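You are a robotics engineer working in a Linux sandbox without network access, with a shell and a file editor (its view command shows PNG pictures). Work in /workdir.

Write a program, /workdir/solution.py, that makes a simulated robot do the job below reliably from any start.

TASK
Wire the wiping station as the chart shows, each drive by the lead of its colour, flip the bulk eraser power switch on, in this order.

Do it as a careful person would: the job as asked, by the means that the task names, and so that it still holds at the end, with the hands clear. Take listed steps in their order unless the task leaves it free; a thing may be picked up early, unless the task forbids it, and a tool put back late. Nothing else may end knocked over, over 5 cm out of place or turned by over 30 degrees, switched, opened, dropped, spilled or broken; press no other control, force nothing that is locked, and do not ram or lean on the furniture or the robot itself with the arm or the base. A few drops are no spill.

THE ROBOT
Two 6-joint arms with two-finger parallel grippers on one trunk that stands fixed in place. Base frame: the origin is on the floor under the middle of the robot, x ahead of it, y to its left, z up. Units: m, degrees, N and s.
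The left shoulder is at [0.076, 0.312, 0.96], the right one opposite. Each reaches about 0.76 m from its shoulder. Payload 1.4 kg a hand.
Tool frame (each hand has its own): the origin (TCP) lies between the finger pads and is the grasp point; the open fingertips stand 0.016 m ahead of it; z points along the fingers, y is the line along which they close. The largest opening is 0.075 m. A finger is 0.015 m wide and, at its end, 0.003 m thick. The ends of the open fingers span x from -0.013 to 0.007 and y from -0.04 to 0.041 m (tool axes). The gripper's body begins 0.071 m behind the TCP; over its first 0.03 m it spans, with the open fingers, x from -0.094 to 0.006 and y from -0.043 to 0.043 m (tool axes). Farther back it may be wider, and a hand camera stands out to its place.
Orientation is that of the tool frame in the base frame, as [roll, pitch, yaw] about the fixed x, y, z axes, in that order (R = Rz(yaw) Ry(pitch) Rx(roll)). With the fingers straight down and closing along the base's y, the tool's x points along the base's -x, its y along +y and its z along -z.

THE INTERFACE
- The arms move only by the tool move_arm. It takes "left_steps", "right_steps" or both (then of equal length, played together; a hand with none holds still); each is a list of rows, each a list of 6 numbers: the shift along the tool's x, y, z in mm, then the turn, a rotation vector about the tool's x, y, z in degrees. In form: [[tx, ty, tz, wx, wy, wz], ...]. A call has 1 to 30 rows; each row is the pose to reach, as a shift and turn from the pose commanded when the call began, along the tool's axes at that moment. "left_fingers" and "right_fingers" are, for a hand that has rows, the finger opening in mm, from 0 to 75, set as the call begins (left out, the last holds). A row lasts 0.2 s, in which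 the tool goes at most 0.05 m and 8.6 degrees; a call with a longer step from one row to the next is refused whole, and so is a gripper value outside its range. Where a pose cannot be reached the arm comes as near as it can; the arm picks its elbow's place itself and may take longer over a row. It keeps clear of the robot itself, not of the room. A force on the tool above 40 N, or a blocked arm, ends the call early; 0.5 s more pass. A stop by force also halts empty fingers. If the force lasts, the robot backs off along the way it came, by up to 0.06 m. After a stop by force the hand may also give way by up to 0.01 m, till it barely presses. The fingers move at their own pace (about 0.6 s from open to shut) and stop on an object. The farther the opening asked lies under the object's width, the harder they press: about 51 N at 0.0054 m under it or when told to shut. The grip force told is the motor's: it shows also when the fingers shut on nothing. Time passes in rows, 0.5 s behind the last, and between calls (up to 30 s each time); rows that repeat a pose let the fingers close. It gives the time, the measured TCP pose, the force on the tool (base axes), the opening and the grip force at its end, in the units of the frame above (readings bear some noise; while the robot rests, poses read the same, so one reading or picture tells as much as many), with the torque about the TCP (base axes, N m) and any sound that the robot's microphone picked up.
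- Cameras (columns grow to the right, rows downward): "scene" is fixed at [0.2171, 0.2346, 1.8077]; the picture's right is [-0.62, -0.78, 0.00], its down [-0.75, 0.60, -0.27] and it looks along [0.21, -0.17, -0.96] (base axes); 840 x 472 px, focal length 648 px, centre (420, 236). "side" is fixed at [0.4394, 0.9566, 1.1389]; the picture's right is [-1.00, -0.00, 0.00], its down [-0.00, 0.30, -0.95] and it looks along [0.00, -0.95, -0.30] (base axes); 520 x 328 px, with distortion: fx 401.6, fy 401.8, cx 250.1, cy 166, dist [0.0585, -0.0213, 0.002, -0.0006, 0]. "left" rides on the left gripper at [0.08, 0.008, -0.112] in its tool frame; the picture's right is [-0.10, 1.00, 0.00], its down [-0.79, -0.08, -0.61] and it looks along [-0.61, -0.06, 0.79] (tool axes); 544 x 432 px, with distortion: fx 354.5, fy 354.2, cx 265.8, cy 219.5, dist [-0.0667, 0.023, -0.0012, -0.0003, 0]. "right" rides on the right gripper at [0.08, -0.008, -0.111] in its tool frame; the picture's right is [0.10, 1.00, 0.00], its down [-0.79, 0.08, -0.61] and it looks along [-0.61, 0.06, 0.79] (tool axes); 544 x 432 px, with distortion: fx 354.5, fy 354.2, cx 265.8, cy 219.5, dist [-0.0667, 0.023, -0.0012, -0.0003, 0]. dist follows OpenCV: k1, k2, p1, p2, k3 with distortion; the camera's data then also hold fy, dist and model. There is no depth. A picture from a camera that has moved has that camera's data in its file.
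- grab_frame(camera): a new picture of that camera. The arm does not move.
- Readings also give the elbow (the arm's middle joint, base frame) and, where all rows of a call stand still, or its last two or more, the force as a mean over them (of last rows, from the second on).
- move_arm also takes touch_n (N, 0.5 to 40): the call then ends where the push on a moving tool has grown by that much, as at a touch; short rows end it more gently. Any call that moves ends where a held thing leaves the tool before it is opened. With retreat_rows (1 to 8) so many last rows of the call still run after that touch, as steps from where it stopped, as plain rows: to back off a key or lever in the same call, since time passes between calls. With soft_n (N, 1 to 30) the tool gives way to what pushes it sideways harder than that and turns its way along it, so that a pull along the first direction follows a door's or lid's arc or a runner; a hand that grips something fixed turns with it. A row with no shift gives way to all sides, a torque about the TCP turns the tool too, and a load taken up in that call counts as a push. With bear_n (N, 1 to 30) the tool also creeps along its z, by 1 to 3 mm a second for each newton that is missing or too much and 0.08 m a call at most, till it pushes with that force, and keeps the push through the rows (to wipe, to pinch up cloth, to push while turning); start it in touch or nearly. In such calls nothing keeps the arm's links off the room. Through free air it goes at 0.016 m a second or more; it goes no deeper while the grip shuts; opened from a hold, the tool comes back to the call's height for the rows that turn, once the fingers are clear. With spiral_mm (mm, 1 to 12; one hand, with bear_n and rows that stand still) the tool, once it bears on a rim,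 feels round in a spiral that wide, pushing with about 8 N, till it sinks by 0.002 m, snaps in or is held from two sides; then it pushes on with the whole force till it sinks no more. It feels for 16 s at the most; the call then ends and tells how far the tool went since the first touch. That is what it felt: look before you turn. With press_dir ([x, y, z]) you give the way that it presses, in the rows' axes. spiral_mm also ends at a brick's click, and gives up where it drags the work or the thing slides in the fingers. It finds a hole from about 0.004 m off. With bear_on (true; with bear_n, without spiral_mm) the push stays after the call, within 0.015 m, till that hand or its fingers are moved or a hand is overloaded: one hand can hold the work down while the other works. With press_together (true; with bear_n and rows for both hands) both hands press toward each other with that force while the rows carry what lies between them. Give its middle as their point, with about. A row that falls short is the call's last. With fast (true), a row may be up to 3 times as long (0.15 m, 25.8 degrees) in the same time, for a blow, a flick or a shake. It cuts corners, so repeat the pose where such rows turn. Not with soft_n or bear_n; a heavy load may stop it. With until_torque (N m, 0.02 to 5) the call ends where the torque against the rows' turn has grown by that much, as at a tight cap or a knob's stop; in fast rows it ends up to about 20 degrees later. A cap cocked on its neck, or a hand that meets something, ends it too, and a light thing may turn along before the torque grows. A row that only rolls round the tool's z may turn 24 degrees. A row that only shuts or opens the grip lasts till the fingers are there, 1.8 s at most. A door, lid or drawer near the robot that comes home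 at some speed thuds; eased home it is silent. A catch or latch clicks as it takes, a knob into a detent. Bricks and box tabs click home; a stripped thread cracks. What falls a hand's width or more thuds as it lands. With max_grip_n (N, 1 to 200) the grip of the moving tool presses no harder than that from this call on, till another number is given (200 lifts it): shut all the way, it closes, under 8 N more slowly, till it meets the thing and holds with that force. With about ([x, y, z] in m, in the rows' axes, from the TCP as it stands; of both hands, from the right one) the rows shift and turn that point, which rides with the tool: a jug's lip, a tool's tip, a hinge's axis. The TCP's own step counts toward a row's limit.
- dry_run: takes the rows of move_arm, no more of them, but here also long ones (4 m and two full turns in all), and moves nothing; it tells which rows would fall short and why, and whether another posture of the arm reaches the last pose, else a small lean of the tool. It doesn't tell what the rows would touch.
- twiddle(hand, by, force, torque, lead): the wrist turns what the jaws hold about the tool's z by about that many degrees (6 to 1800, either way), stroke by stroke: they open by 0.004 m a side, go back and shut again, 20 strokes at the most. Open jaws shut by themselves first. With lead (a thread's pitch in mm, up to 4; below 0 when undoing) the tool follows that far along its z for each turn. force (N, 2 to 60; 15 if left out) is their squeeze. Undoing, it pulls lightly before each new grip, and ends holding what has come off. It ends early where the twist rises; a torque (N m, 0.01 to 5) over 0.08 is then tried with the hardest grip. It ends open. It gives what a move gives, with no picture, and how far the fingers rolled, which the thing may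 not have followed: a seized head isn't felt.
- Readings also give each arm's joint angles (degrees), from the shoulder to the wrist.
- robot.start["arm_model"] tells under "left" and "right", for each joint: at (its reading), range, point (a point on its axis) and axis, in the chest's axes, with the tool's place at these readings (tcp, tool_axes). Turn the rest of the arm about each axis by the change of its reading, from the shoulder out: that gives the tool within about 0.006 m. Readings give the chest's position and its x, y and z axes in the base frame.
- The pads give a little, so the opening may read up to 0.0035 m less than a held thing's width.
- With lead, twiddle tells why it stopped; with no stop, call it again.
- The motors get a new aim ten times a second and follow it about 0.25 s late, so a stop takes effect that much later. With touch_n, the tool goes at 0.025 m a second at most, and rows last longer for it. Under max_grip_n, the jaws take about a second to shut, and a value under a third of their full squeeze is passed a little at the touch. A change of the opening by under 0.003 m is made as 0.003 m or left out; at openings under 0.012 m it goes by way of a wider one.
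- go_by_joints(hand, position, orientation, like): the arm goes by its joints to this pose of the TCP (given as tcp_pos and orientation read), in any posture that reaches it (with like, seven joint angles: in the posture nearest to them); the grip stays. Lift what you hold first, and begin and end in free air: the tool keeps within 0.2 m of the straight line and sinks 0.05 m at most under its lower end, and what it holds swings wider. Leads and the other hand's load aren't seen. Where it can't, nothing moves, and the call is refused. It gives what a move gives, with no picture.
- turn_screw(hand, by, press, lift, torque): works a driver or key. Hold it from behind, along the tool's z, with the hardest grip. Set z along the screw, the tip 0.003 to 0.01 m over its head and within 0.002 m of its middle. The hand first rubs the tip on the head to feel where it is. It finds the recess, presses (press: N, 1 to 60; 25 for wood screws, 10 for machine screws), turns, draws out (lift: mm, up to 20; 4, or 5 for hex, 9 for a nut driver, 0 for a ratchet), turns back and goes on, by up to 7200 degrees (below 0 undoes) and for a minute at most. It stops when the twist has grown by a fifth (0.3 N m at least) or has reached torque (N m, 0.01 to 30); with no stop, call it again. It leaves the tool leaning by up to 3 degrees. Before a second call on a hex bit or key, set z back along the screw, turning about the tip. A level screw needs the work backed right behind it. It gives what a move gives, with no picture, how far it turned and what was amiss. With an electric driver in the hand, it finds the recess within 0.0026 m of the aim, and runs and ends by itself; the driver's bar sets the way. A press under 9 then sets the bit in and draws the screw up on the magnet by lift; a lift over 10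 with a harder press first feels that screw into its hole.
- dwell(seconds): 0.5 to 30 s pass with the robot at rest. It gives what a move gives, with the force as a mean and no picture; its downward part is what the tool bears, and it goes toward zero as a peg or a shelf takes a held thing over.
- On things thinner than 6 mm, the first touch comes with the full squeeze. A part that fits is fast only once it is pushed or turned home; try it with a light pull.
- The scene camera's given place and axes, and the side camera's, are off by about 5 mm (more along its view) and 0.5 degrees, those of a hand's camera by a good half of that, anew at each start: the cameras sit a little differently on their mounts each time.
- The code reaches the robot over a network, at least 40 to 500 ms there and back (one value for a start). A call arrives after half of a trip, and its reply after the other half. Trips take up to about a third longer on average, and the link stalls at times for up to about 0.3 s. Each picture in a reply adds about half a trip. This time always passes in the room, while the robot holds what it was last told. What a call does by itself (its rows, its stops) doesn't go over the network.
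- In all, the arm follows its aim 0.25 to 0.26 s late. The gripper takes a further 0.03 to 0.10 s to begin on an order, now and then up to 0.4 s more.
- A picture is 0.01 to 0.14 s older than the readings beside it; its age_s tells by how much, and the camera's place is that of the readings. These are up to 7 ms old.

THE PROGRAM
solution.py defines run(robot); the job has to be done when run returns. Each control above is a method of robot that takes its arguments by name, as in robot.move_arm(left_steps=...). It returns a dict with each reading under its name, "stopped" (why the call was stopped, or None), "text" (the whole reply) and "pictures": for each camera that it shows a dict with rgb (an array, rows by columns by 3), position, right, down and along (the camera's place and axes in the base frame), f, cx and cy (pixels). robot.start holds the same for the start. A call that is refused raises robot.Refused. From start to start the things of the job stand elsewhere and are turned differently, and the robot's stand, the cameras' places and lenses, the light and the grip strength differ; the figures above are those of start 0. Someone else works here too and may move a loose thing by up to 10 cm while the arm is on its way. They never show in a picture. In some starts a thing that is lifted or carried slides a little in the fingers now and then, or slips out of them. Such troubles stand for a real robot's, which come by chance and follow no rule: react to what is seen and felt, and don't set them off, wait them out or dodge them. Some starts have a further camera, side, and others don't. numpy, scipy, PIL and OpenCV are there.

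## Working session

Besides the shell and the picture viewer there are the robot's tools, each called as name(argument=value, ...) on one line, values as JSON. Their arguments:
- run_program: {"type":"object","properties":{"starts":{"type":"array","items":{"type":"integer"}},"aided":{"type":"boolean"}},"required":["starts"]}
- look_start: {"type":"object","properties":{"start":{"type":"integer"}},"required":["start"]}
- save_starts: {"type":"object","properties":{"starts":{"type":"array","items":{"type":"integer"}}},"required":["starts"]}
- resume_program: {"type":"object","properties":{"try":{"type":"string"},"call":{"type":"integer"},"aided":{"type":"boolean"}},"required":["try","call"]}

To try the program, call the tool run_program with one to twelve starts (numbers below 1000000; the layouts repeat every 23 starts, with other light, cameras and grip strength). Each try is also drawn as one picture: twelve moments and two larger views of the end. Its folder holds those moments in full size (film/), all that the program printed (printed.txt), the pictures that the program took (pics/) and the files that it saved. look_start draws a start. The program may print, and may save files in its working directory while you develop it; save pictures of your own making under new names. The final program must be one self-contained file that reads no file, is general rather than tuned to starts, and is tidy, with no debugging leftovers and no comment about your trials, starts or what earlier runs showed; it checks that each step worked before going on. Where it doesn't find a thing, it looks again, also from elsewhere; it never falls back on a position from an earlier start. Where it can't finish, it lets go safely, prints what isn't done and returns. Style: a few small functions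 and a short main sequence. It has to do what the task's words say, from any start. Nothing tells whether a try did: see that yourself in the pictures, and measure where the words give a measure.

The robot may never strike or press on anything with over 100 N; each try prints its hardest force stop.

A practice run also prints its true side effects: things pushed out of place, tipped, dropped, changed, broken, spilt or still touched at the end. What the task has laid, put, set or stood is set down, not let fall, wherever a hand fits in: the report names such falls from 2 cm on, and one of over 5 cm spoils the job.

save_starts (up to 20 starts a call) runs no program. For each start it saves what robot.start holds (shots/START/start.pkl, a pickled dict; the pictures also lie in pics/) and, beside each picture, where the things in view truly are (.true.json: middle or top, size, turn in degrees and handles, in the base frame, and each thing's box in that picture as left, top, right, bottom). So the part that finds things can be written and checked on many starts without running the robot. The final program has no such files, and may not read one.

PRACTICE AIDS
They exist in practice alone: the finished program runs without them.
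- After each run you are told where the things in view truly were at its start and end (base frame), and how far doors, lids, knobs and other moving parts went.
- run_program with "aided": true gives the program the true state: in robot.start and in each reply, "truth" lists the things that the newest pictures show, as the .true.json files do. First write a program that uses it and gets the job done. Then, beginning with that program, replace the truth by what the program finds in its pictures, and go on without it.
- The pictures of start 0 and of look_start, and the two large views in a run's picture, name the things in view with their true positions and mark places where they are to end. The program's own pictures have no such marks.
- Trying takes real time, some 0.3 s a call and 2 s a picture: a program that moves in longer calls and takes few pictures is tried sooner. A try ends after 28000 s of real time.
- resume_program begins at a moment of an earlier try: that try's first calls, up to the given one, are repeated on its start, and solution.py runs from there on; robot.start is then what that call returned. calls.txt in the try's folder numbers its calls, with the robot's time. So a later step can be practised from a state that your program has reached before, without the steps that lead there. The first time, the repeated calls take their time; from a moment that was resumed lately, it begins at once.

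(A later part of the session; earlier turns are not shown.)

run_program(starts=[0,1,2,3,4,5,6,7], aided=true)

```text
start 0: the program ran to its end; ended at 80 s after 80 calls; force stops 0; side effects: wiping red lead b is still touched; picture: runs/019_start0/film.png
truly, at the start (base frame, m): red drive lead middle [0.563, 0.369, 0.743]; red drive plug middle [0.567, 0.264, 0.745], turned -164.0 degrees; red drive plug middle [0.615, 0.277, 0.745], turned -164.0 degrees; yellow drive lead middle [0.392, 0.395, 0.743]; yellow drive plug middle [0.383, 0.289, 0.745], turned -172.0 degrees; yellow drive plug middle [0.432, 0.297, 0.745], turned -172.0 degrees; green drive lead middle [0.453, 0.286, 0.743]; green drive plug middle [0.382, 0.205, 0.745], turned -178.0 degrees; green drive plug middle [0.432, 0.206, 0.745], turned -178.0 degrees; blue drive lead middle [0.476, -0.345, 0.743]; blue drive plug middle [0.451, -0.242, 0.745], turned 0.0 degrees; blue drive plug middle [0.501, -0.242, 0.745], turned 0.0 degrees; white drive lead middle [0.407, -0.271, 0.743]; white drive plug middle [0.374, -0.17, 0.745], turned 4.0 degrees; white drive plug middle [0.424, -0.167, 0.745], turned 4.0 degrees; orange drive lead middle [0.477, -0.259, 0.747]
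truly, at the end (base frame, m): red drive lead middle [0.348, 0.029, 1.066]; red drive plug middle [0.357, 0.052, 0.888], turned -128.0 degrees; red drive plug middle [0.374, 0.018, 1.157], turned -2.0 degrees; yellow drive lead middle [0.392, 0.395, 0.743]; yellow drive plug middle [0.383, 0.289, 0.745], turned -172.0 degrees; yellow drive plug middle [0.432, 0.297, 0.745], turned -172.0 degrees; green drive lead middle [0.453, 0.286, 0.743]; green drive plug middle [0.382, 0.205, 0.745], turned -178.0 degrees; green drive plug middle [0.432, 0.206, 0.745], turned -178.0 degrees; blue drive lead middle [0.476, -0.345, 0.743]; blue drive plug middle [0.451, -0.242, 0.745], turned 0.0 degrees; blue drive plug middle [0.501, -0.242, 0.745], turned 0.0 degrees; white drive lead middle [0.407, -0.271, 0.743]; white drive plug middle [0.374, -0.17, 0.745], turned 4.0 degrees; white drive plug middle [0.424, -0.167, 0.745], turned 4.0 degrees; orange drive lead middle [0.477, -0.259, 0.747]

start 1: the program ran to its end; ended at 76 s after 76 calls; force stops 0; side effects: wiping white lead b is still touched; picture: runs/019_start1/film.png
truly, at the start (base frame, m): red drive lead middle [0.468, 0.415, 0.744]; red drive plug middle [0.456, 0.31, 0.745], turned -172.0 degrees; red drive plug middle [0.506, 0.317, 0.745], turned -173.0 degrees; yellow drive lead middle [0.385, 0.336, 0.743]; yellow drive plug middle [0.36, 0.233, 0.745], turned 180.0 degrees; yellow drive plug middle [0.41, 0.233, 0.745], turned 180.0 degrees; green drive lead middle [0.501, 0.346, 0.743]; green drive plug middle [0.475, 0.244, 0.745], turned 179.0 degrees; green drive plug middle [0.525, 0.244, 0.745], turned 179.0 degrees; blue drive lead middle [0.606, -0.21, 0.744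]; blue drive plug middle [0.615, -0.104, 0.745], turned -17.0 degrees; blue drive plug middle [0.662, -0.122, 0.745], turned -19.0 degrees; white drive lead middle [0.415, -0.297, 0.743]; white drive plug middle [0.377, -0.199, 0.745], turned 7.0 degrees; white drive plug middle [0.427, -0.192, 0.745], turned 7.0 degrees; orange drive lead middle [0.551, -0.244, 0.743]
truly, at the end (base frame, m): red drive lead middle [0.468, 0.415, 0.744]; red drive plug middle [0.456, 0.31, 0.745], turned -172.0 degrees; red drive plug middle [0.506, 0.317, 0.745], turned -173.0 degrees; yellow drive lead middle [0.385, 0.336, 0.743]; yellow drive plug middle [0.36, 0.233, 0.745], turned 180.0 degrees; yellow drive plug middle [0.41, 0.233, 0.745], turned 180.0 degrees; green drive lead middle [0.501, 0.346, 0.743]; green drive plug middle [0.475, 0.244, 0.745], turned 179.0 degrees; green drive plug middle [0.525, 0.244, 0.745], turned 179.0 degrees; blue drive lead middle [0.606, -0.21, 0.744]; blue drive plug middle [0.615, -0.104, 0.745], turned -17.0 degrees; blue drive plug middle [0.662, -0.122, 0.745], turned -19.0 degrees; white drive lead middle [0.347, 0.024, 1.055]; white drive plug middle [0.349, -0.004, 0.877], turned -71.0 degrees; white drive plug middle [0.376, 0.031, 1.151], turned -178.0 degrees; orange drive lead middle [0.551, -0.244, 0.743]

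start 2: the program ran to its end; ended at 55 s after 47 calls; force stops 0; side effects: none; picture: runs/019_start2/film.png
truly, at the start (base frame, m): red drive lead middle [0.711, 0.342, 0.743]; red drive plug middle [0.643, 0.261, 0.745], turned 154.0 degrees; red drive plug middle [0.688, 0.239, 0.745], turned 154.0 degrees; yellow drive lead middle [0.331, 0.212, 0.742]; yellow drive plug middle [0.351, 0.109, 0.745], turned -155.0 degrees; yellow drive plug middle [0.396, 0.129, 0.745], turned -155.0 degrees; green drive lead middle [0.464, 0.334, 0.743]; green drive plug middle [0.488, 0.231, 0.745], turned -153.0 degrees; green drive plug middle [0.533, 0.254, 0.745], turned -153.0 degrees; blue drive lead middle [0.483, -0.321, 0.744]; blue drive plug middle [0.457, -0.218, 0.745], turned 1.0 degrees; blue drive plug middle [0.507, -0.218, 0.745], turned 0.0 degrees; white drive lead middle [0.367, -0.188, 0.743]; white drive plug middle [0.337, -0.087, 0.745], turned 2.0 degrees; white drive plug middle [0.387, -0.085, 0.745], turned 2.0 degrees; orange drive lead middle [0.462, -0.248, 0.743]
truly, at the end (base frame, m): red drive lead middle [0.711, 0.342, 0.743]; red drive plug middle [0.643, 0.261, 0.745], turned 154.0 degrees; red drive plug middle [0.688, 0.239, 0.745], turned 154.0 degrees; yellow drive lead middle [0.331, 0.212, 0.742]; yellow drive plug middle [0.351, 0.109, 0.745], turned -155.0 degrees; yellow drive plug middle [0.396, 0.129, 0.745], turned -155.0 degrees; green drive lead middle [0.465, 0.336, 0.743]; green drive plug middle [0.488, 0.233, 0.745], turned -157.0 degrees; green drive plug middle [0.533, 0.254, 0.745], turned -153.0 degrees; blue drive lead middle [0.483, -0.321, 0.744]; blue drive plug middle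 [0.457, -0.218, 0.745], turned 1.0 degrees; blue drive plug middle [0.507, -0.218, 0.745], turned 0.0 degrees; white drive lead middle [0.367, -0.188, 0.743]; white drive plug middle [0.337, -0.087, 0.745], turned 2.0 degrees; white drive plug middle [0.387, -0.085, 0.745], turned 2.0 degrees; orange drive lead middle [0.462, -0.248, 0.743]

start 3: the program ran to its end; ended at 107 s after 85 calls; force stops 0; side effects: wiping orange lead b is still touched; picture: runs/019_start3/film.png
truly, at the start (base frame, m): red drive lead middle [0.568, 0.417, 0.743]; red drive plug middle [0.542, 0.315, 0.745], turned 180.0 degrees; red drive plug middle [0.592, 0.314, 0.745], turned 180.0 degrees; yellow drive lead middle [0.393, 0.347, 0.744]; yellow drive plug middle [0.346, 0.25, 0.745], turned 165.0 degrees; yellow drive plug middle [0.397, 0.244, 0.745], turned 165.0 degrees; green drive lead middle [0.447, 0.4, 0.743]; green drive plug middle [0.451, 0.301, 0.746], turned -159.0 degrees; green drive plug middle [0.499, 0.303, 0.745], turned -163.0 degrees; blue drive lead middle [0.659, -0.221, 0.743]; blue drive plug middle [0.586, -0.144, 0.745], turned 30.0 degrees; blue drive plug middle [0.629, -0.119, 0.745], turned 30.0 degrees; white drive lead middle [0.385, -0.27, 0.743]; white drive plug middle [0.351, -0.17, 0.745], turned 5.0 degrees; white drive plug middle [0.401, -0.166, 0.745], turned 5.0 degrees; orange drive lead middle [0.492, -0.229, 0.743]
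truly, at the end (base frame, m): red drive lead middle [0.568, 0.417, 0.743]; red drive plug middle [0.542, 0.315, 0.745], turned 180.0 degrees; red drive plug middle [0.592, 0.314, 0.745], turned 180.0 degrees; yellow drive lead middle [0.393, 0.347, 0.744]; yellow drive plug middle [0.346, 0.25, 0.745], turned 165.0 degrees; yellow drive plug middle [0.397, 0.244, 0.745], turned 165.0 degrees; green drive lead middle [0.447, 0.4, 0.743]; green drive plug middle [0.451, 0.301, 0.746], turned -159.0 degrees; green drive plug middle [0.499, 0.303, 0.745], turned -163.0 degrees; blue drive lead middle [0.659, -0.221, 0.743]; blue drive plug middle [0.586, -0.144, 0.745], turned 30.0 degrees; blue drive plug middle [0.629, -0.119, 0.745], turned 30.0 degrees; white drive lead middle [0.385, -0.27, 0.743]; white drive plug middle [0.351, -0.17, 0.745], turned 5.0 degrees; white drive plug middle [0.401, -0.166, 0.745], turned 5.0 degrees; orange drive lead middle [0.346, 0.022, 1.06]

start 4: the program ran to its end; ended at 84 s after 86 calls; force stops 0; side effects: wiping red lead b is still touched; picture: runs/019_start4/film.png
truly, at the start (base frame, m): red drive lead middle [0.599, 0.374, 0.743]; red drive plug middle [0.564, 0.275, 0.745], turned 174.0 degrees; red drive plug middle [0.614, 0.27, 0.745], turned 174.0 degrees; yellow drive lead middle [0.393, 0.376, 0.743]; yellow drive plug middle [0.361, 0.275, 0.745], turned 176.0 degrees; yellow drive plug middle [0.411, 0.272, 0.745], turned 176.0 degrees; green drive lead middle [0.481, 0.391, 0.743]; green drive plug middle [0.458, 0.288, 0.745], turned -180.0 degrees; green drive plug middle [0.508, 0.289, 0.745], turned -180.0 degrees; blue drive lead middle [0.607, -0.291, 0.743];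 blue drive plug middle [0.578, -0.19, 0.745], turned 3.0 degrees; blue drive plug middle [0.628, -0.188, 0.745], turned 3.0 degrees; white drive lead middle [0.35, -0.23, 0.743]; white drive plug middle [0.343, -0.125, 0.745], turned -10.0 degrees; white drive plug middle [0.393, -0.134, 0.745], turned -10.0 degrees; orange drive lead middle [0.514, -0.268, 0.743]
truly, at the end (base frame, m): red drive lead middle [0.351, 0.033, 1.063]; red drive plug middle [0.36, 0.059, 0.886], turned -114.0 degrees; red drive plug middle [0.376, 0.024, 1.153], turned -2.0 degrees; yellow drive lead middle [0.393, 0.376, 0.743]; yellow drive plug middle [0.361, 0.275, 0.745], turned 176.0 degrees; yellow drive plug middle [0.411, 0.272, 0.745], turned 176.0 degrees; green drive lead middle [0.481, 0.391, 0.743]; green drive plug middle [0.458, 0.288, 0.745], turned -180.0 degrees; green drive plug middle [0.505, 0.288, 0.745], turned -179.0 degrees; blue drive lead middle [0.607, -0.291, 0.743]; blue drive plug middle [0.578, -0.19, 0.745], turned 3.0 degrees; blue drive plug middle [0.628, -0.188, 0.745], turned 3.0 degrees; white drive lead middle [0.35, -0.23, 0.743]; white drive plug middle [0.343, -0.125, 0.745], turned -10.0 degrees; white drive plug middle [0.393, -0.134, 0.745], turned -10.0 degrees; orange drive lead middle [0.514, -0.268, 0.743]

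start 5: the program ran to its end; ended at 83 s after 79 calls; force stops 0; side effects: wiping orange lead b is still touched; picture: runs/019_start5/film.png
truly, at the start (base frame, m): red drive lead middle [0.634, 0.377, 0.743]; red drive plug middle [0.621, 0.272, 0.745], turned -173.0 degrees; red drive plug middle [0.671, 0.278, 0.745], turned -173.0 degrees; yellow drive lead middle [0.418, 0.391, 0.743]; yellow drive plug middle [0.368, 0.298, 0.745], turned 165.0 degrees; yellow drive plug middle [0.416, 0.286, 0.745], turned 165.0 degrees; green drive lead middle [0.501, 0.372, 0.743]; green drive plug middle [0.475, 0.269, 0.745], turned 179.0 degrees; green drive plug middle [0.525, 0.269, 0.745], turned 179.0 degrees; blue drive lead middle [0.6, -0.276, 0.743]; blue drive plug middle [0.572, -0.174, 0.745], turned 2.0 degrees; blue drive plug middle [0.622, -0.173, 0.745], turned 2.0 degrees; white drive lead middle [0.403, -0.28, 0.743]; white drive plug middle [0.392, -0.175, 0.745], turned -8.0 degrees; white drive plug middle [0.442, -0.181, 0.745], turned -8.0 degrees; orange drive lead middle [0.521, -0.275, 0.743]
truly, at the end (base frame, m): red drive lead middle [0.634, 0.377, 0.743]; red drive plug middle [0.621, 0.272, 0.745], turned -173.0 degrees; red drive plug middle [0.671, 0.278, 0.745], turned -173.0 degrees; yellow drive lead middle [0.418, 0.391, 0.743]; yellow drive plug middle [0.368, 0.298, 0.745], turned 165.0 degrees; yellow drive plug middle [0.416, 0.286, 0.745], turned 165.0 degrees; green drive lead middle [0.501, 0.372, 0.743]; green drive plug middle [0.475, 0.269, 0.745], turned 179.0 degrees; green drive plug middle [0.525, 0.269, 0.745], turned 179.0 degrees; blue drive lead middle [0.6, -0.276, 0.743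]; blue drive plug middle [0.572, -0.174, 0.745], turned 2.0 degrees; blue drive plug middle [0.622, -0.173, 0.745], turned 2.0 degrees; white drive lead middle [0.403, -0.28, 0.743]; white drive plug middle [0.392, -0.175, 0.745], turned -8.0 degrees; white drive plug middle [0.442, -0.181, 0.745], turned -8.0 degrees; orange drive lead middle [0.351, 0.034, 1.064]

start 6: the program ran to its end; ended at 69 s after 61 calls; force stops 0; side effects: wiping yellow lead b is still touched; picture: runs/019_start6/film.png
truly, at the start (base frame, m): red drive lead middle [0.655, 0.339, 0.743]; red drive plug middle [0.641, 0.235, 0.745], turned -174.0 degrees; red drive plug middle [0.691, 0.24, 0.745], turned -174.0 degrees; yellow drive lead middle [0.398, 0.319, 0.743]; yellow drive plug middle [0.369, 0.217, 0.745], turned 178.0 degrees; yellow drive plug middle [0.419, 0.215, 0.745], turned 178.0 degrees; green drive lead middle [0.491, 0.382, 0.743]; green drive plug middle [0.501, 0.277, 0.745], turned -161.0 degrees; green drive plug middle [0.548, 0.294, 0.745], turned -161.0 degrees; blue drive lead middle [0.637, -0.227, 0.743]; blue drive plug middle [0.639, -0.122, 0.745], turned -15.0 degrees; blue drive plug middle [0.687, -0.134, 0.745], turned -15.0 degrees; white drive lead middle [0.398, -0.263, 0.743]; white drive plug middle [0.392, -0.158, 0.745], turned -11.0 degrees; white drive plug middle [0.441, -0.167, 0.745], turned -11.0 degrees; orange drive lead middle [0.486, -0.271, 0.743]
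truly, at the end (base frame, m): red drive lead middle [0.655, 0.339, 0.743]; red drive plug middle [0.641, 0.235, 0.745], turned -174.0 degrees; red drive plug middle [0.691, 0.24, 0.745], turned -174.0 degrees; yellow drive lead middle [0.342, 0.035, 1.064]; yellow drive plug middle [0.352, 0.061, 0.885], turned -135.0 degrees; yellow drive plug middle [0.372, 0.025, 1.162], turned 1.0 degrees; green drive lead middle [0.491, 0.382, 0.743]; green drive plug middle [0.501, 0.277, 0.745], turned -161.0 degrees; green drive plug middle [0.548, 0.294, 0.745], turned -161.0 degrees; blue drive lead middle [0.637, -0.227, 0.743]; blue drive plug middle [0.639, -0.122, 0.745], turned -15.0 degrees; blue drive plug middle [0.687, -0.134, 0.745], turned -15.0 degrees; white drive lead middle [0.398, -0.263, 0.743]; white drive plug middle [0.392, -0.158, 0.745], turned -11.0 degrees; white drive plug middle [0.441, -0.167, 0.745], turned -11.0 degrees; orange drive lead middle [0.486, -0.271, 0.743]

start 7: the program ran to its end; ended at 52 s after 47 calls; force stops 0; side effects: none; picture: runs/019_start7/film.png
truly, at the start (base frame, m): red drive lead middle [0.629, 0.344, 0.743]; red drive plug middle [0.574, 0.253, 0.745], turned 163.0 degrees; red drive plug middle [0.622, 0.238, 0.745], turned 163.0 degrees; yellow drive lead middle [0.354, 0.38, 0.743]; yellow drive plug middle [0.365, 0.275, 0.745], turned -160.0 degrees; yellow drive plug middle [0.412, 0.292, 0.745], turned -160.0 degrees; green drive lead middle [0.473, 0.394, 0.743]; green drive plug middle [0.453, 0.29, 0.745], turned -177.0 degrees; green drive plug middle [0.503, 0.292, 0.745], turned -177.0 degrees; blue drive lead middle [0.56, -0.248, 0.743]; blue drive plug middle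 [0.579, -0.144, 0.745], turned -24.0 degrees; blue drive plug middle [0.624, -0.165, 0.745], turned -25.0 degrees; white drive lead middle [0.386, -0.269, 0.743]; white drive plug middle [0.358, -0.168, 0.745], turned 1.0 degrees; white drive plug middle [0.408, -0.166, 0.745], turned 1.0 degrees; orange drive lead middle [0.517, -0.284, 0.744]
truly, at the end (base frame, m): red drive lead middle [0.629, 0.344, 0.743]; red drive plug middle [0.574, 0.253, 0.745], turned 163.0 degrees; red drive plug middle [0.622, 0.238, 0.745], turned 163.0 degrees; yellow drive lead middle [0.354, 0.38, 0.743]; yellow drive plug middle [0.365, 0.275, 0.745], turned -160.0 degrees; yellow drive plug middle [0.412, 0.292, 0.745], turned -160.0 degrees; green drive lead middle [0.473, 0.394, 0.743]; green drive plug middle [0.453, 0.29, 0.745], turned -177.0 degrees; green drive plug middle [0.503, 0.292, 0.745], turned -177.0 degrees; blue drive lead middle [0.56, -0.248, 0.743]; blue drive plug middle [0.579, -0.144, 0.745], turned -24.0 degrees; blue drive plug middle [0.624, -0.165, 0.745], turned -25.0 degrees; white drive lead middle [0.386, -0.269, 0.743]; white drive plug middle [0.358, -0.168, 0.745], turned 1.0 degrees; white drive plug middle [0.408, -0.166, 0.745], turned 1.0 degrees; orange drive lead middle [0.516, -0.284, 0.744]
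```

```bash
cd /workdir; for n in 0 1 2 7; do echo == $n; grep -v '^  #' runs/019_start$n/log.txt | cut -c1-190; done
```

```text
== 0
survey left [0.5916 0.0484 0.8427] [ 1.1549  0.6351 -1.5138] ['red', 'yellow', 'green', 'blue', 'white', 'orange'] 1.0817014442894866 [0.4874 0.0503 0.7675] [ 1.1584  0.6973 -7.6154] 6
chart None
chart None
survey right [0.5932 0.0621 0.8508] [-1.87   -1.0228  3.4473] ['red', 'yellow', 'green', 'blue', 'white', 'orange'] 1.0165809117214202 [0.4913 0.0509 0.7724] [-1.7657 -1.119  -2.5728] 6
chart None
chart None
plan red [0.546  0.322  0.7545] 0.048 0.041 (np.float64(0.040000000000000036), np.float64(-71.33818829946189), 0)
plan red [0.55   0.322  0.7545] 0.054000000000000006 0.039 (np.float64(0.15500000000000014), np.float64(-71.33818829946192), 0) height 0.7385275504239618 off [-0.0097  0.0078  0.0828]
plan red [0.55   0.322  0.7555] 0.054000000000000006 0.039 (np.float64(0.13965838609308778), np.float64(-72.02259425982625), 0) height 0.739504776163501 off [-0.001  -0.0068 -0.0002]
pinched 0.0021
  hang [0.3566 0.0344 0.8682] 62 [1.19 1.24] TRUE [0.358, 0.033, 0.867] y55 t7
  hang [0.3486 0.059  0.8772] 116 [ 0.31 -0.01] TRUE [0.389, 0.03, 0.867] y65 t3
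  hang [0.3973 0.0367 0.8689] 64 [1.16 1.32] TRUE [0.395, 0.03, 0.868] y67 t4
  hang [0.4053 0.0384 0.869 ] 63 [1.16 1.29] TRUE [0.397, 0.03, 0.868] y68 t4
  hang [0.4051 0.0357 0.8702] 68 [1.19 1.2 ] TRUE [0.398, 0.03, 0.869] y68 t4
CAUGHT 0.0161 [ 0.2496 -0.0658  3.6629] [-0.1153  0.2138  0.0372] [1.33 0.78] TRUE [0.397, 0.031, 0.869] y67 t4
  hang [0.4234 0.0304 0.8814] -109 [0.45 0.43] TRUE [0.414, 0.061, 0.899] y-53 t27
  hang [ 0.3462 -0.0152  0.848 ] 4 [0.16 0.26] TRUE [0.329, 0.023, 0.889] y-31 t8
  hang [0.3743 0.0334 0.8672] -119 [0.56 0.53] TRUE [0.371, 0.096, 0.897] y-45 t26
  hang [ 0.3456 -0.0194  0.8689] -6 [0.8  0.51] TRUE [0.348, 0.02, 0.887] y-35 t10
  hang [ 0.3673 -0.0037  0.8806] -88 [0.28 0.3 ] TRUE [0.353, 0.047, 0.888] y-38 t15
  hang [ 0.3922 -0.0079  0.8609] -85 [0.26 0.38] TRUE [0.357, 0.052, 0.888] y-38 t16
  hang [ 0.3899 -0.0081  0.8614] -81 [0.29 0.36] TRUE [0.357, 0.052, 0.888] y-38 t16
  hang [ 0.3924 -0.0362  0.8725] -88 [0.25 0.44] TRUE [0.357, 0.052, 0.888] y-38 t16
  hang [ 0.3942 -0.0082  0.865 ] -84 [0.28 0.42] TRUE [0.357, 0.052, 0.888] y-38 t16
  hang [ 0.3908 -0.009   0.8581] -83 [0.28 0.38] TRUE [0.357, 0.052, 0.888] y-38 t16
== 1
survey left [0.5647 0.064  0.8373] [-0.2667  1.4203  1.1097] ['red', 'yellow', 'green', 'blue', 'white', 'orange'] 1.1528931361640418 [0.4458 0.0633 0.7644] [-0.1524  1.4447  9.4478] 5
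chart None
chart None
survey right [0.5637 0.0706 0.8461] [ 5.5309  0.731  -1.3075] ['red', 'yellow', 'green', 'blue', 'white', 'orange'] 1.0549434525639703 [0.4451 0.0825 0.7732] [5.6146 0.3395 7.0311] 6
chart None
chart None
plan white [ 0.388  -0.24    0.7602] 0.048 0.049 (np.float64(0.040000000000000036), np.float64(98.57978992329608), 0)
plan white [ 0.379  -0.246   0.7602] 0.048 0.047 (np.float64(0.20837458240482754), np.float64(94.28915332881903), 0) height 0.7442365965698359 off [-0.0009  0.0012  0.0759]
plan white [ 0.378  -0.242   0.7522] 0.048 0.049 (np.float64(0.1378950543777735), np.float64(92.86240522611175), 0) height 0.7361776367858367 off [-0.0033  0.0058 -0.0001]
pinched 0.0016
  hang [0.3813 0.01   0.8392] 15 [1.22 0.61] TRUE [0.387, 0.011, 0.837] y17 t5
  hang [0.3895 0.0296 0.8372] 5 [1.3  0.73] TRUE [0.396, 0.03, 0.838] y2 t4
  hang [0.3937 0.0298 0.8364] 3 [1.07 0.7 ] TRUE [0.397, 0.031, 0.839] y1 t4
CAUGHT 0.0156 [11.1463 -0.5941  1.3591] [ 0.8931 -3.6043  0.0482] [0.96 0.29] TRUE [0.399, 0.032, 0.839] y3 t1
  hang [0.3821 0.0614 0.818 ] 10 [0.36 0.32] TRUE [0.327, 0.03, 0.878] y8 t14
  hang [0.3735 0.0713 0.8504] -11 [0.58 0.28] TRUE [0.382, -0.043, 0.886] y30 t33
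  hang [0.371  0.0976 0.9197] 122 [0.46 0.27] TRUE [0.319, 0.002, 0.879] y14 t19
  hang [0.3541 0.0545 0.8791] -11 [0.78 0.36] TRUE [0.359, 0.013, 0.875] y17 t21
  hang [0.367  0.0413 0.8727] 87 [0.57 0.2 ] TRUE [0.348, 0.0, 0.876] y18 t22
  hang [0.339  0.0014 0.8646] 15 [0.78 0.43] TRUE [0.349, -0.003, 0.877] y18 t22
  hang [0.3418 0.0079 0.8821] 36 [1.09 0.34] TRUE [0.349, -0.003, 0.877] y18 t22
  hang [0.339  0.008  0.8868] 19 [1.16 0.36] TRUE [0.349, -0.003, 0.877] y18 t22
  hang [0.338  0.0104 0.8825] 47 [1.07 0.33] TRUE [0.349, -0.003, 0.877] y19 t22
  hang [0.3372 0.0047 0.8894] 17 [1.17 0.35] TRUE [0.349, -0.004, 0.877] y19 t22
== 2
survey left [0.5867 0.0346 0.8579] [-3.5359 -2.6876 -4.5895] ['red', 'yellow', 'green', 'blue', 'white', 'orange'] 0.9656580557915678 [0.4879 0.0329 0.7772] [-3.6719 -2.4912  1.4973] 6
chart None
chart None
survey right [0.5914 0.0503 0.8496] [ 0.2393 -1.0791 -6.497 ] ['red', 'yellow', 'green', 'blue', 'white', 'orange'] 0.9184761737686075 [0.4904 0.0569 0.7719] [ 0.2102 -1.084  -0.2549] 6
chart None
chart None
plan green [0.475  0.291  0.7642] 0.048 0.046134893 (np.float64(0.040000000000000036), np.float64(-60.54827536603888), 0)
plan green [0.468  0.282  0.7642] 0.048 0.046134893 (np.float64(0.21684739183827414), np.float64(-60.54810539903238), 0) height 0.7482402679516025 off [-0.0103 -0.013   0.0913]
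plan green [0.47   0.277  0.7573] 0.048 0.04753489 (np.float64(0.14033176515818285), np.float64(-60.55150094394155), 0) height 0.7412729217354375 off [-0.0043 -0.0083 -0.0001]
plan green [0.47  0.277 0.757] 0.048 0.04753489 (np.float64(0.08093578217283959), np.float64(-60.551500943941534), 0) height 0.7410019738802934 off [-0.002  -0.0054 -0.0001]
pinched 0.0
== 7
survey left [0.5559 0.0467 0.8403] [0.0789 0.6751 0.5149] ['red', 'yellow', 'green', 'blue', 'white', 'orange'] 1.1777139551597928 [0.4522 0.0553 0.7665] [0.1574 0.6836 5.6163] 6
chart None
chart None
survey right [0.5539 0.0703 0.8609] [ 3.9404 -1.8784  2.6188] ['red', 'yellow', 'green', 'blue', 'white', 'orange'] 1.100431413240401 [0.4532 0.0804 0.7824] [ 3.9033 -2.0465  7.7982] 6
chart None
chart None
plan orange [ 0.497  -0.236   0.7694] 0.048 0.037347294 (np.float64(0.040000000000000036), np.float64(95.71059313749964), 0)
plan orange [ 0.499  -0.232   0.7694] 0.048 0.037347294 (np.float64(0.12077747210701767), np.float64(97.1250163489018), 0) height 0.7533747777834208 off [-0.0086 -0.01    0.0861]
plan orange [ 0.498  -0.232   0.7585] 0.054000000000000006 0.037347294 (np.float64(0.19955113307176747), np.float64(95.71059313749964), 0) height 0.742467685771606 off [-0.0006  0.0071 -0.00
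plan orange [ 0.498  -0.228   0.7612] 0.048 0.039544195 (np.float64(0.14445214215132263), np.float64(97.85900729247005), 0) height 0.7451676857716061 off [-0.0047  0.0063 -0.0001]
pinched 0.0
```

```bash
cd /workdir && wc -l *.py && cat core.py
```

```text
   35 chart.py
  153 core.py
   40 dev.py
   65 dev2.py
    9 dev3.py
   29 devx.py
   61 dv.py
  296 job.py
   45 kin.py
   86 leads.py
   57 plug.py
   13 solution.py
  100 station.py
  139 vis.py
 1128 total
import numpy as np
import cv2
from scipy.spatial.transform import Rotation

SIDES = ("left", "right")
SIGN = {"left": 1, "right": -1}
OTHER = {"left": "right", "right": "left"}
TABLE = 0.74


def rot(*degrees):
    return Rotation.from_rotvec(np.ravel(degrees), degrees=True).as_matrix()


def turn_of(R):
    return Rotation.from_matrix(R[:3, :3]).as_rotvec(degrees=True)


def frame(p=(0, 0, 0), R=np.eye(3)):
    T = np.eye(4)
    T[:3, :3], T[:3, 3] = R, p
    return T


def at(T, points):
    return np.asarray(points) @ T[:3, :3].T + T[:3, 3]


inv = np.linalg.inv
norm = np.linalg.norm
DOWN = np.diag([-1.0, 1, -1])


def tool(p, yaw, lean):
    """Tool pose with the fingers leaning from straight down toward the heading yaw."""
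    return frame(p, rot(0, 0, yaw) @ rot(0, -lean, 0) @ DOWN)


WRIST = np.array([-0.044, 0, -0.1663])
UPPER, FORE, NECK = 0.264, np.array([0.245, 0, 0.06]), 0.074
BEND = np.degrees(np.arctan2(FORE[2], FORE[0]))
LOW = np.array([-140, -88, BEND, -88, -88, -118])
HIGH = np.array([140, 118, 175, 88, 88, 118])
STIFFNESS = np.array([80, 80, 80, 10, 10, 10])
STICTION = np.array([0.45, 1.1, -1.0, 1.1, 0.9, 1.2])


def base(side):
    return np.array([0.06, 0.3 * SIGN[side], 0.96])


def forward(side, q):
    fore, neck = q[1] + q[2] - 90, q[1] + q[2] + q[3] - 180
    wrist = [0.02, 0, 0] + rot(0, q[1], 0)[:, 2] * UPPER + rot(0, fore, 0) @ FORE - rot(0, neck, 0)[:, 2] * NECK
    R = Rotation.from_euler("ZYX", [q[0], neck, q[4]], degrees=True).as_matrix() @ rot(0, 0, q[5]) @ DOWN
    return frame(base(side) + rot(0, 0, q[0]) @ wrist - R @ WRIST, R)


def joints(side, T):
    """Joint angles for a tool pose; NaN where it is too far away."""
    wrist = at(T, WRIST) - base(side)
    pan = np.degrees(np.arctan2(wrist[1], wrist[0]))
    neck, roll, spin = Rotation.from_matrix(rot(0, 0, -pan) @ T[:3, :3] @ DOWN).as_euler("YXZ")
    out, up = np.hypot(*wrist[:2]) - 0.02 + NECK * np.sin(neck), wrist[2] + NECK * np.cos(neck)
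    fore = norm(FORE)
    cos = (out ** 2 + up ** 2 - UPPER ** 2 - fore ** 2) / (2 * UPPER * fore)
    elbow = np.arccos(cos) if abs(cos) <= 1 else np.nan
    lift = np.arctan2(out, up) - np.arctan2(fore * np.sin(elbow), UPPER + fore * cos)
    return np.r_[pan, np.degrees([lift, elbow, neck - lift - elbow, roll, spin]) + [0, BEND, 180 - BEND, 0, 0]]


def slack(side, T):
    """Degrees left to the nearest joint limit."""
    q = joints(side, T)
    return np.nan_to_num(np.minimum(q - LOW, HIGH - q).min(), nan=-90)


def pushing(side, T, point, force):
    """Joint aims with which the soft arm stays at T and exerts force at a point of the tool."""
    q = joints(side, T)
    lever = [(at(forward(side, q + 0.01 * e), point) - at(T, point)) / np.radians(0.01) for e in np.eye(6)]
    return q + np.degrees(np.array(lever) @ force / STIFFNESS)


class Rig:
    """The robot, with the joint angles that each arm was last told."""

    def __init__(self, robot):
        self.robot, self.state, self.aim, self.heard = robot, robot.start, {}, ""
        for side in SIDES:
            self.anchor(side)

    def pose(self, side):
        R = Rotation.from_euler("xyz", self.state[side + "_orientation"], degrees=True).as_matrix()
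        return frame(self.state[side + "_tcp_pos"], R)

    def aimed(self, side):
        return forward(side, self.aim[side])

    def width(self, side):
        return self.state[side + "_grip_width"]

    def anchor(self, side):
        self.aim[side] = joints(side, self.pose(side))
        self.state = self.robot.go_by_joints(hand=side, position=self.state[side + "_tcp_pos"],
                                             orientation=self.state[side + "_orientation"])

    def play(self, paths, fingers=None):
        """Runs rows of joint angles for one or both arms; False if the robot stopped early."""
        count = max(map(len, paths.values()))
        self.heard = ""
        for first in range(0, count, 30):
            call = {side + "_fingers": mm for side, mm in (fingers or {}).items() if first == 0}
            for side, path in paths.items():
                part = (list(path) + [path[-1]] * count)[first:min(first + 30, count)]
                steps = [inv(self.aimed(side)) @ forward(side, q) for q in part]
                call[side + "_steps"] = [np.r_[S[:3, 3] * 1000, turn_of(S)].tolist() for S in steps]
                self.aim[side] = part[-1]
            self.state = self.robot.move_arm(fast=True, **call)
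            self.heard += str(self.state.get("heard") or "")
            if self.state["stopped"]:
                for side in paths:
                    self.anchor(side)
                return False
        return True

    def path(self, side, poses, speed=0.4, start=None):
        """Rows that ease through the poses at about this top speed."""
        knots = np.array([self.aim[side] if start is None else start] + [joints(side, T) for T in poses])
        fine = np.concatenate([np.linspace(a, b, 12, endpoint=False) for a, b in zip(knots, knots[1:])] + [knots[-1:]])
        places = [forward(side, q) for q in fine]
        steps = [max(norm(a[:3, 3] - b[:3, 3]), norm(turn_of(inv(a) @ b)) * 0.0055, 1e-6)
                 for a, b in zip(places, places[1:])]
        way = np.r_[0, np.cumsum(steps)]
        count = int(np.ceil(way[-1] / (0.2 * speed) * 1.3))
        t = np.arange(1, count + 1) / count
        done = (t - 0.3 * np.sin(2 * np.pi * t) / (2 * np.pi)) * way[-1]
        return list(np.array([np.interp(done, way, q) for q in fine.T]).T)

    def move(self, side, *poses, speed=0.4, fingers=None, settle=False):
        rows = self.path(side, poses, speed)
        if settle:
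            rows += shake(rows[-1])
        return self.play({side: rows}, None if fingers is None else {side: fingers})

    def grip(self, side, mm):
        self.play({side: [self.aim[side]]}, {side: mm})
        return self.width(side)


def shake(q):
    """A dying shake about q, which frees the joints from their stiction."""
    return [q + a * STICTION for a in (1.4, 1.4, -1.2, -1.2, 1.0, 1.0, -0.8, -0.8, 0.6, 0.6, 0)]
```

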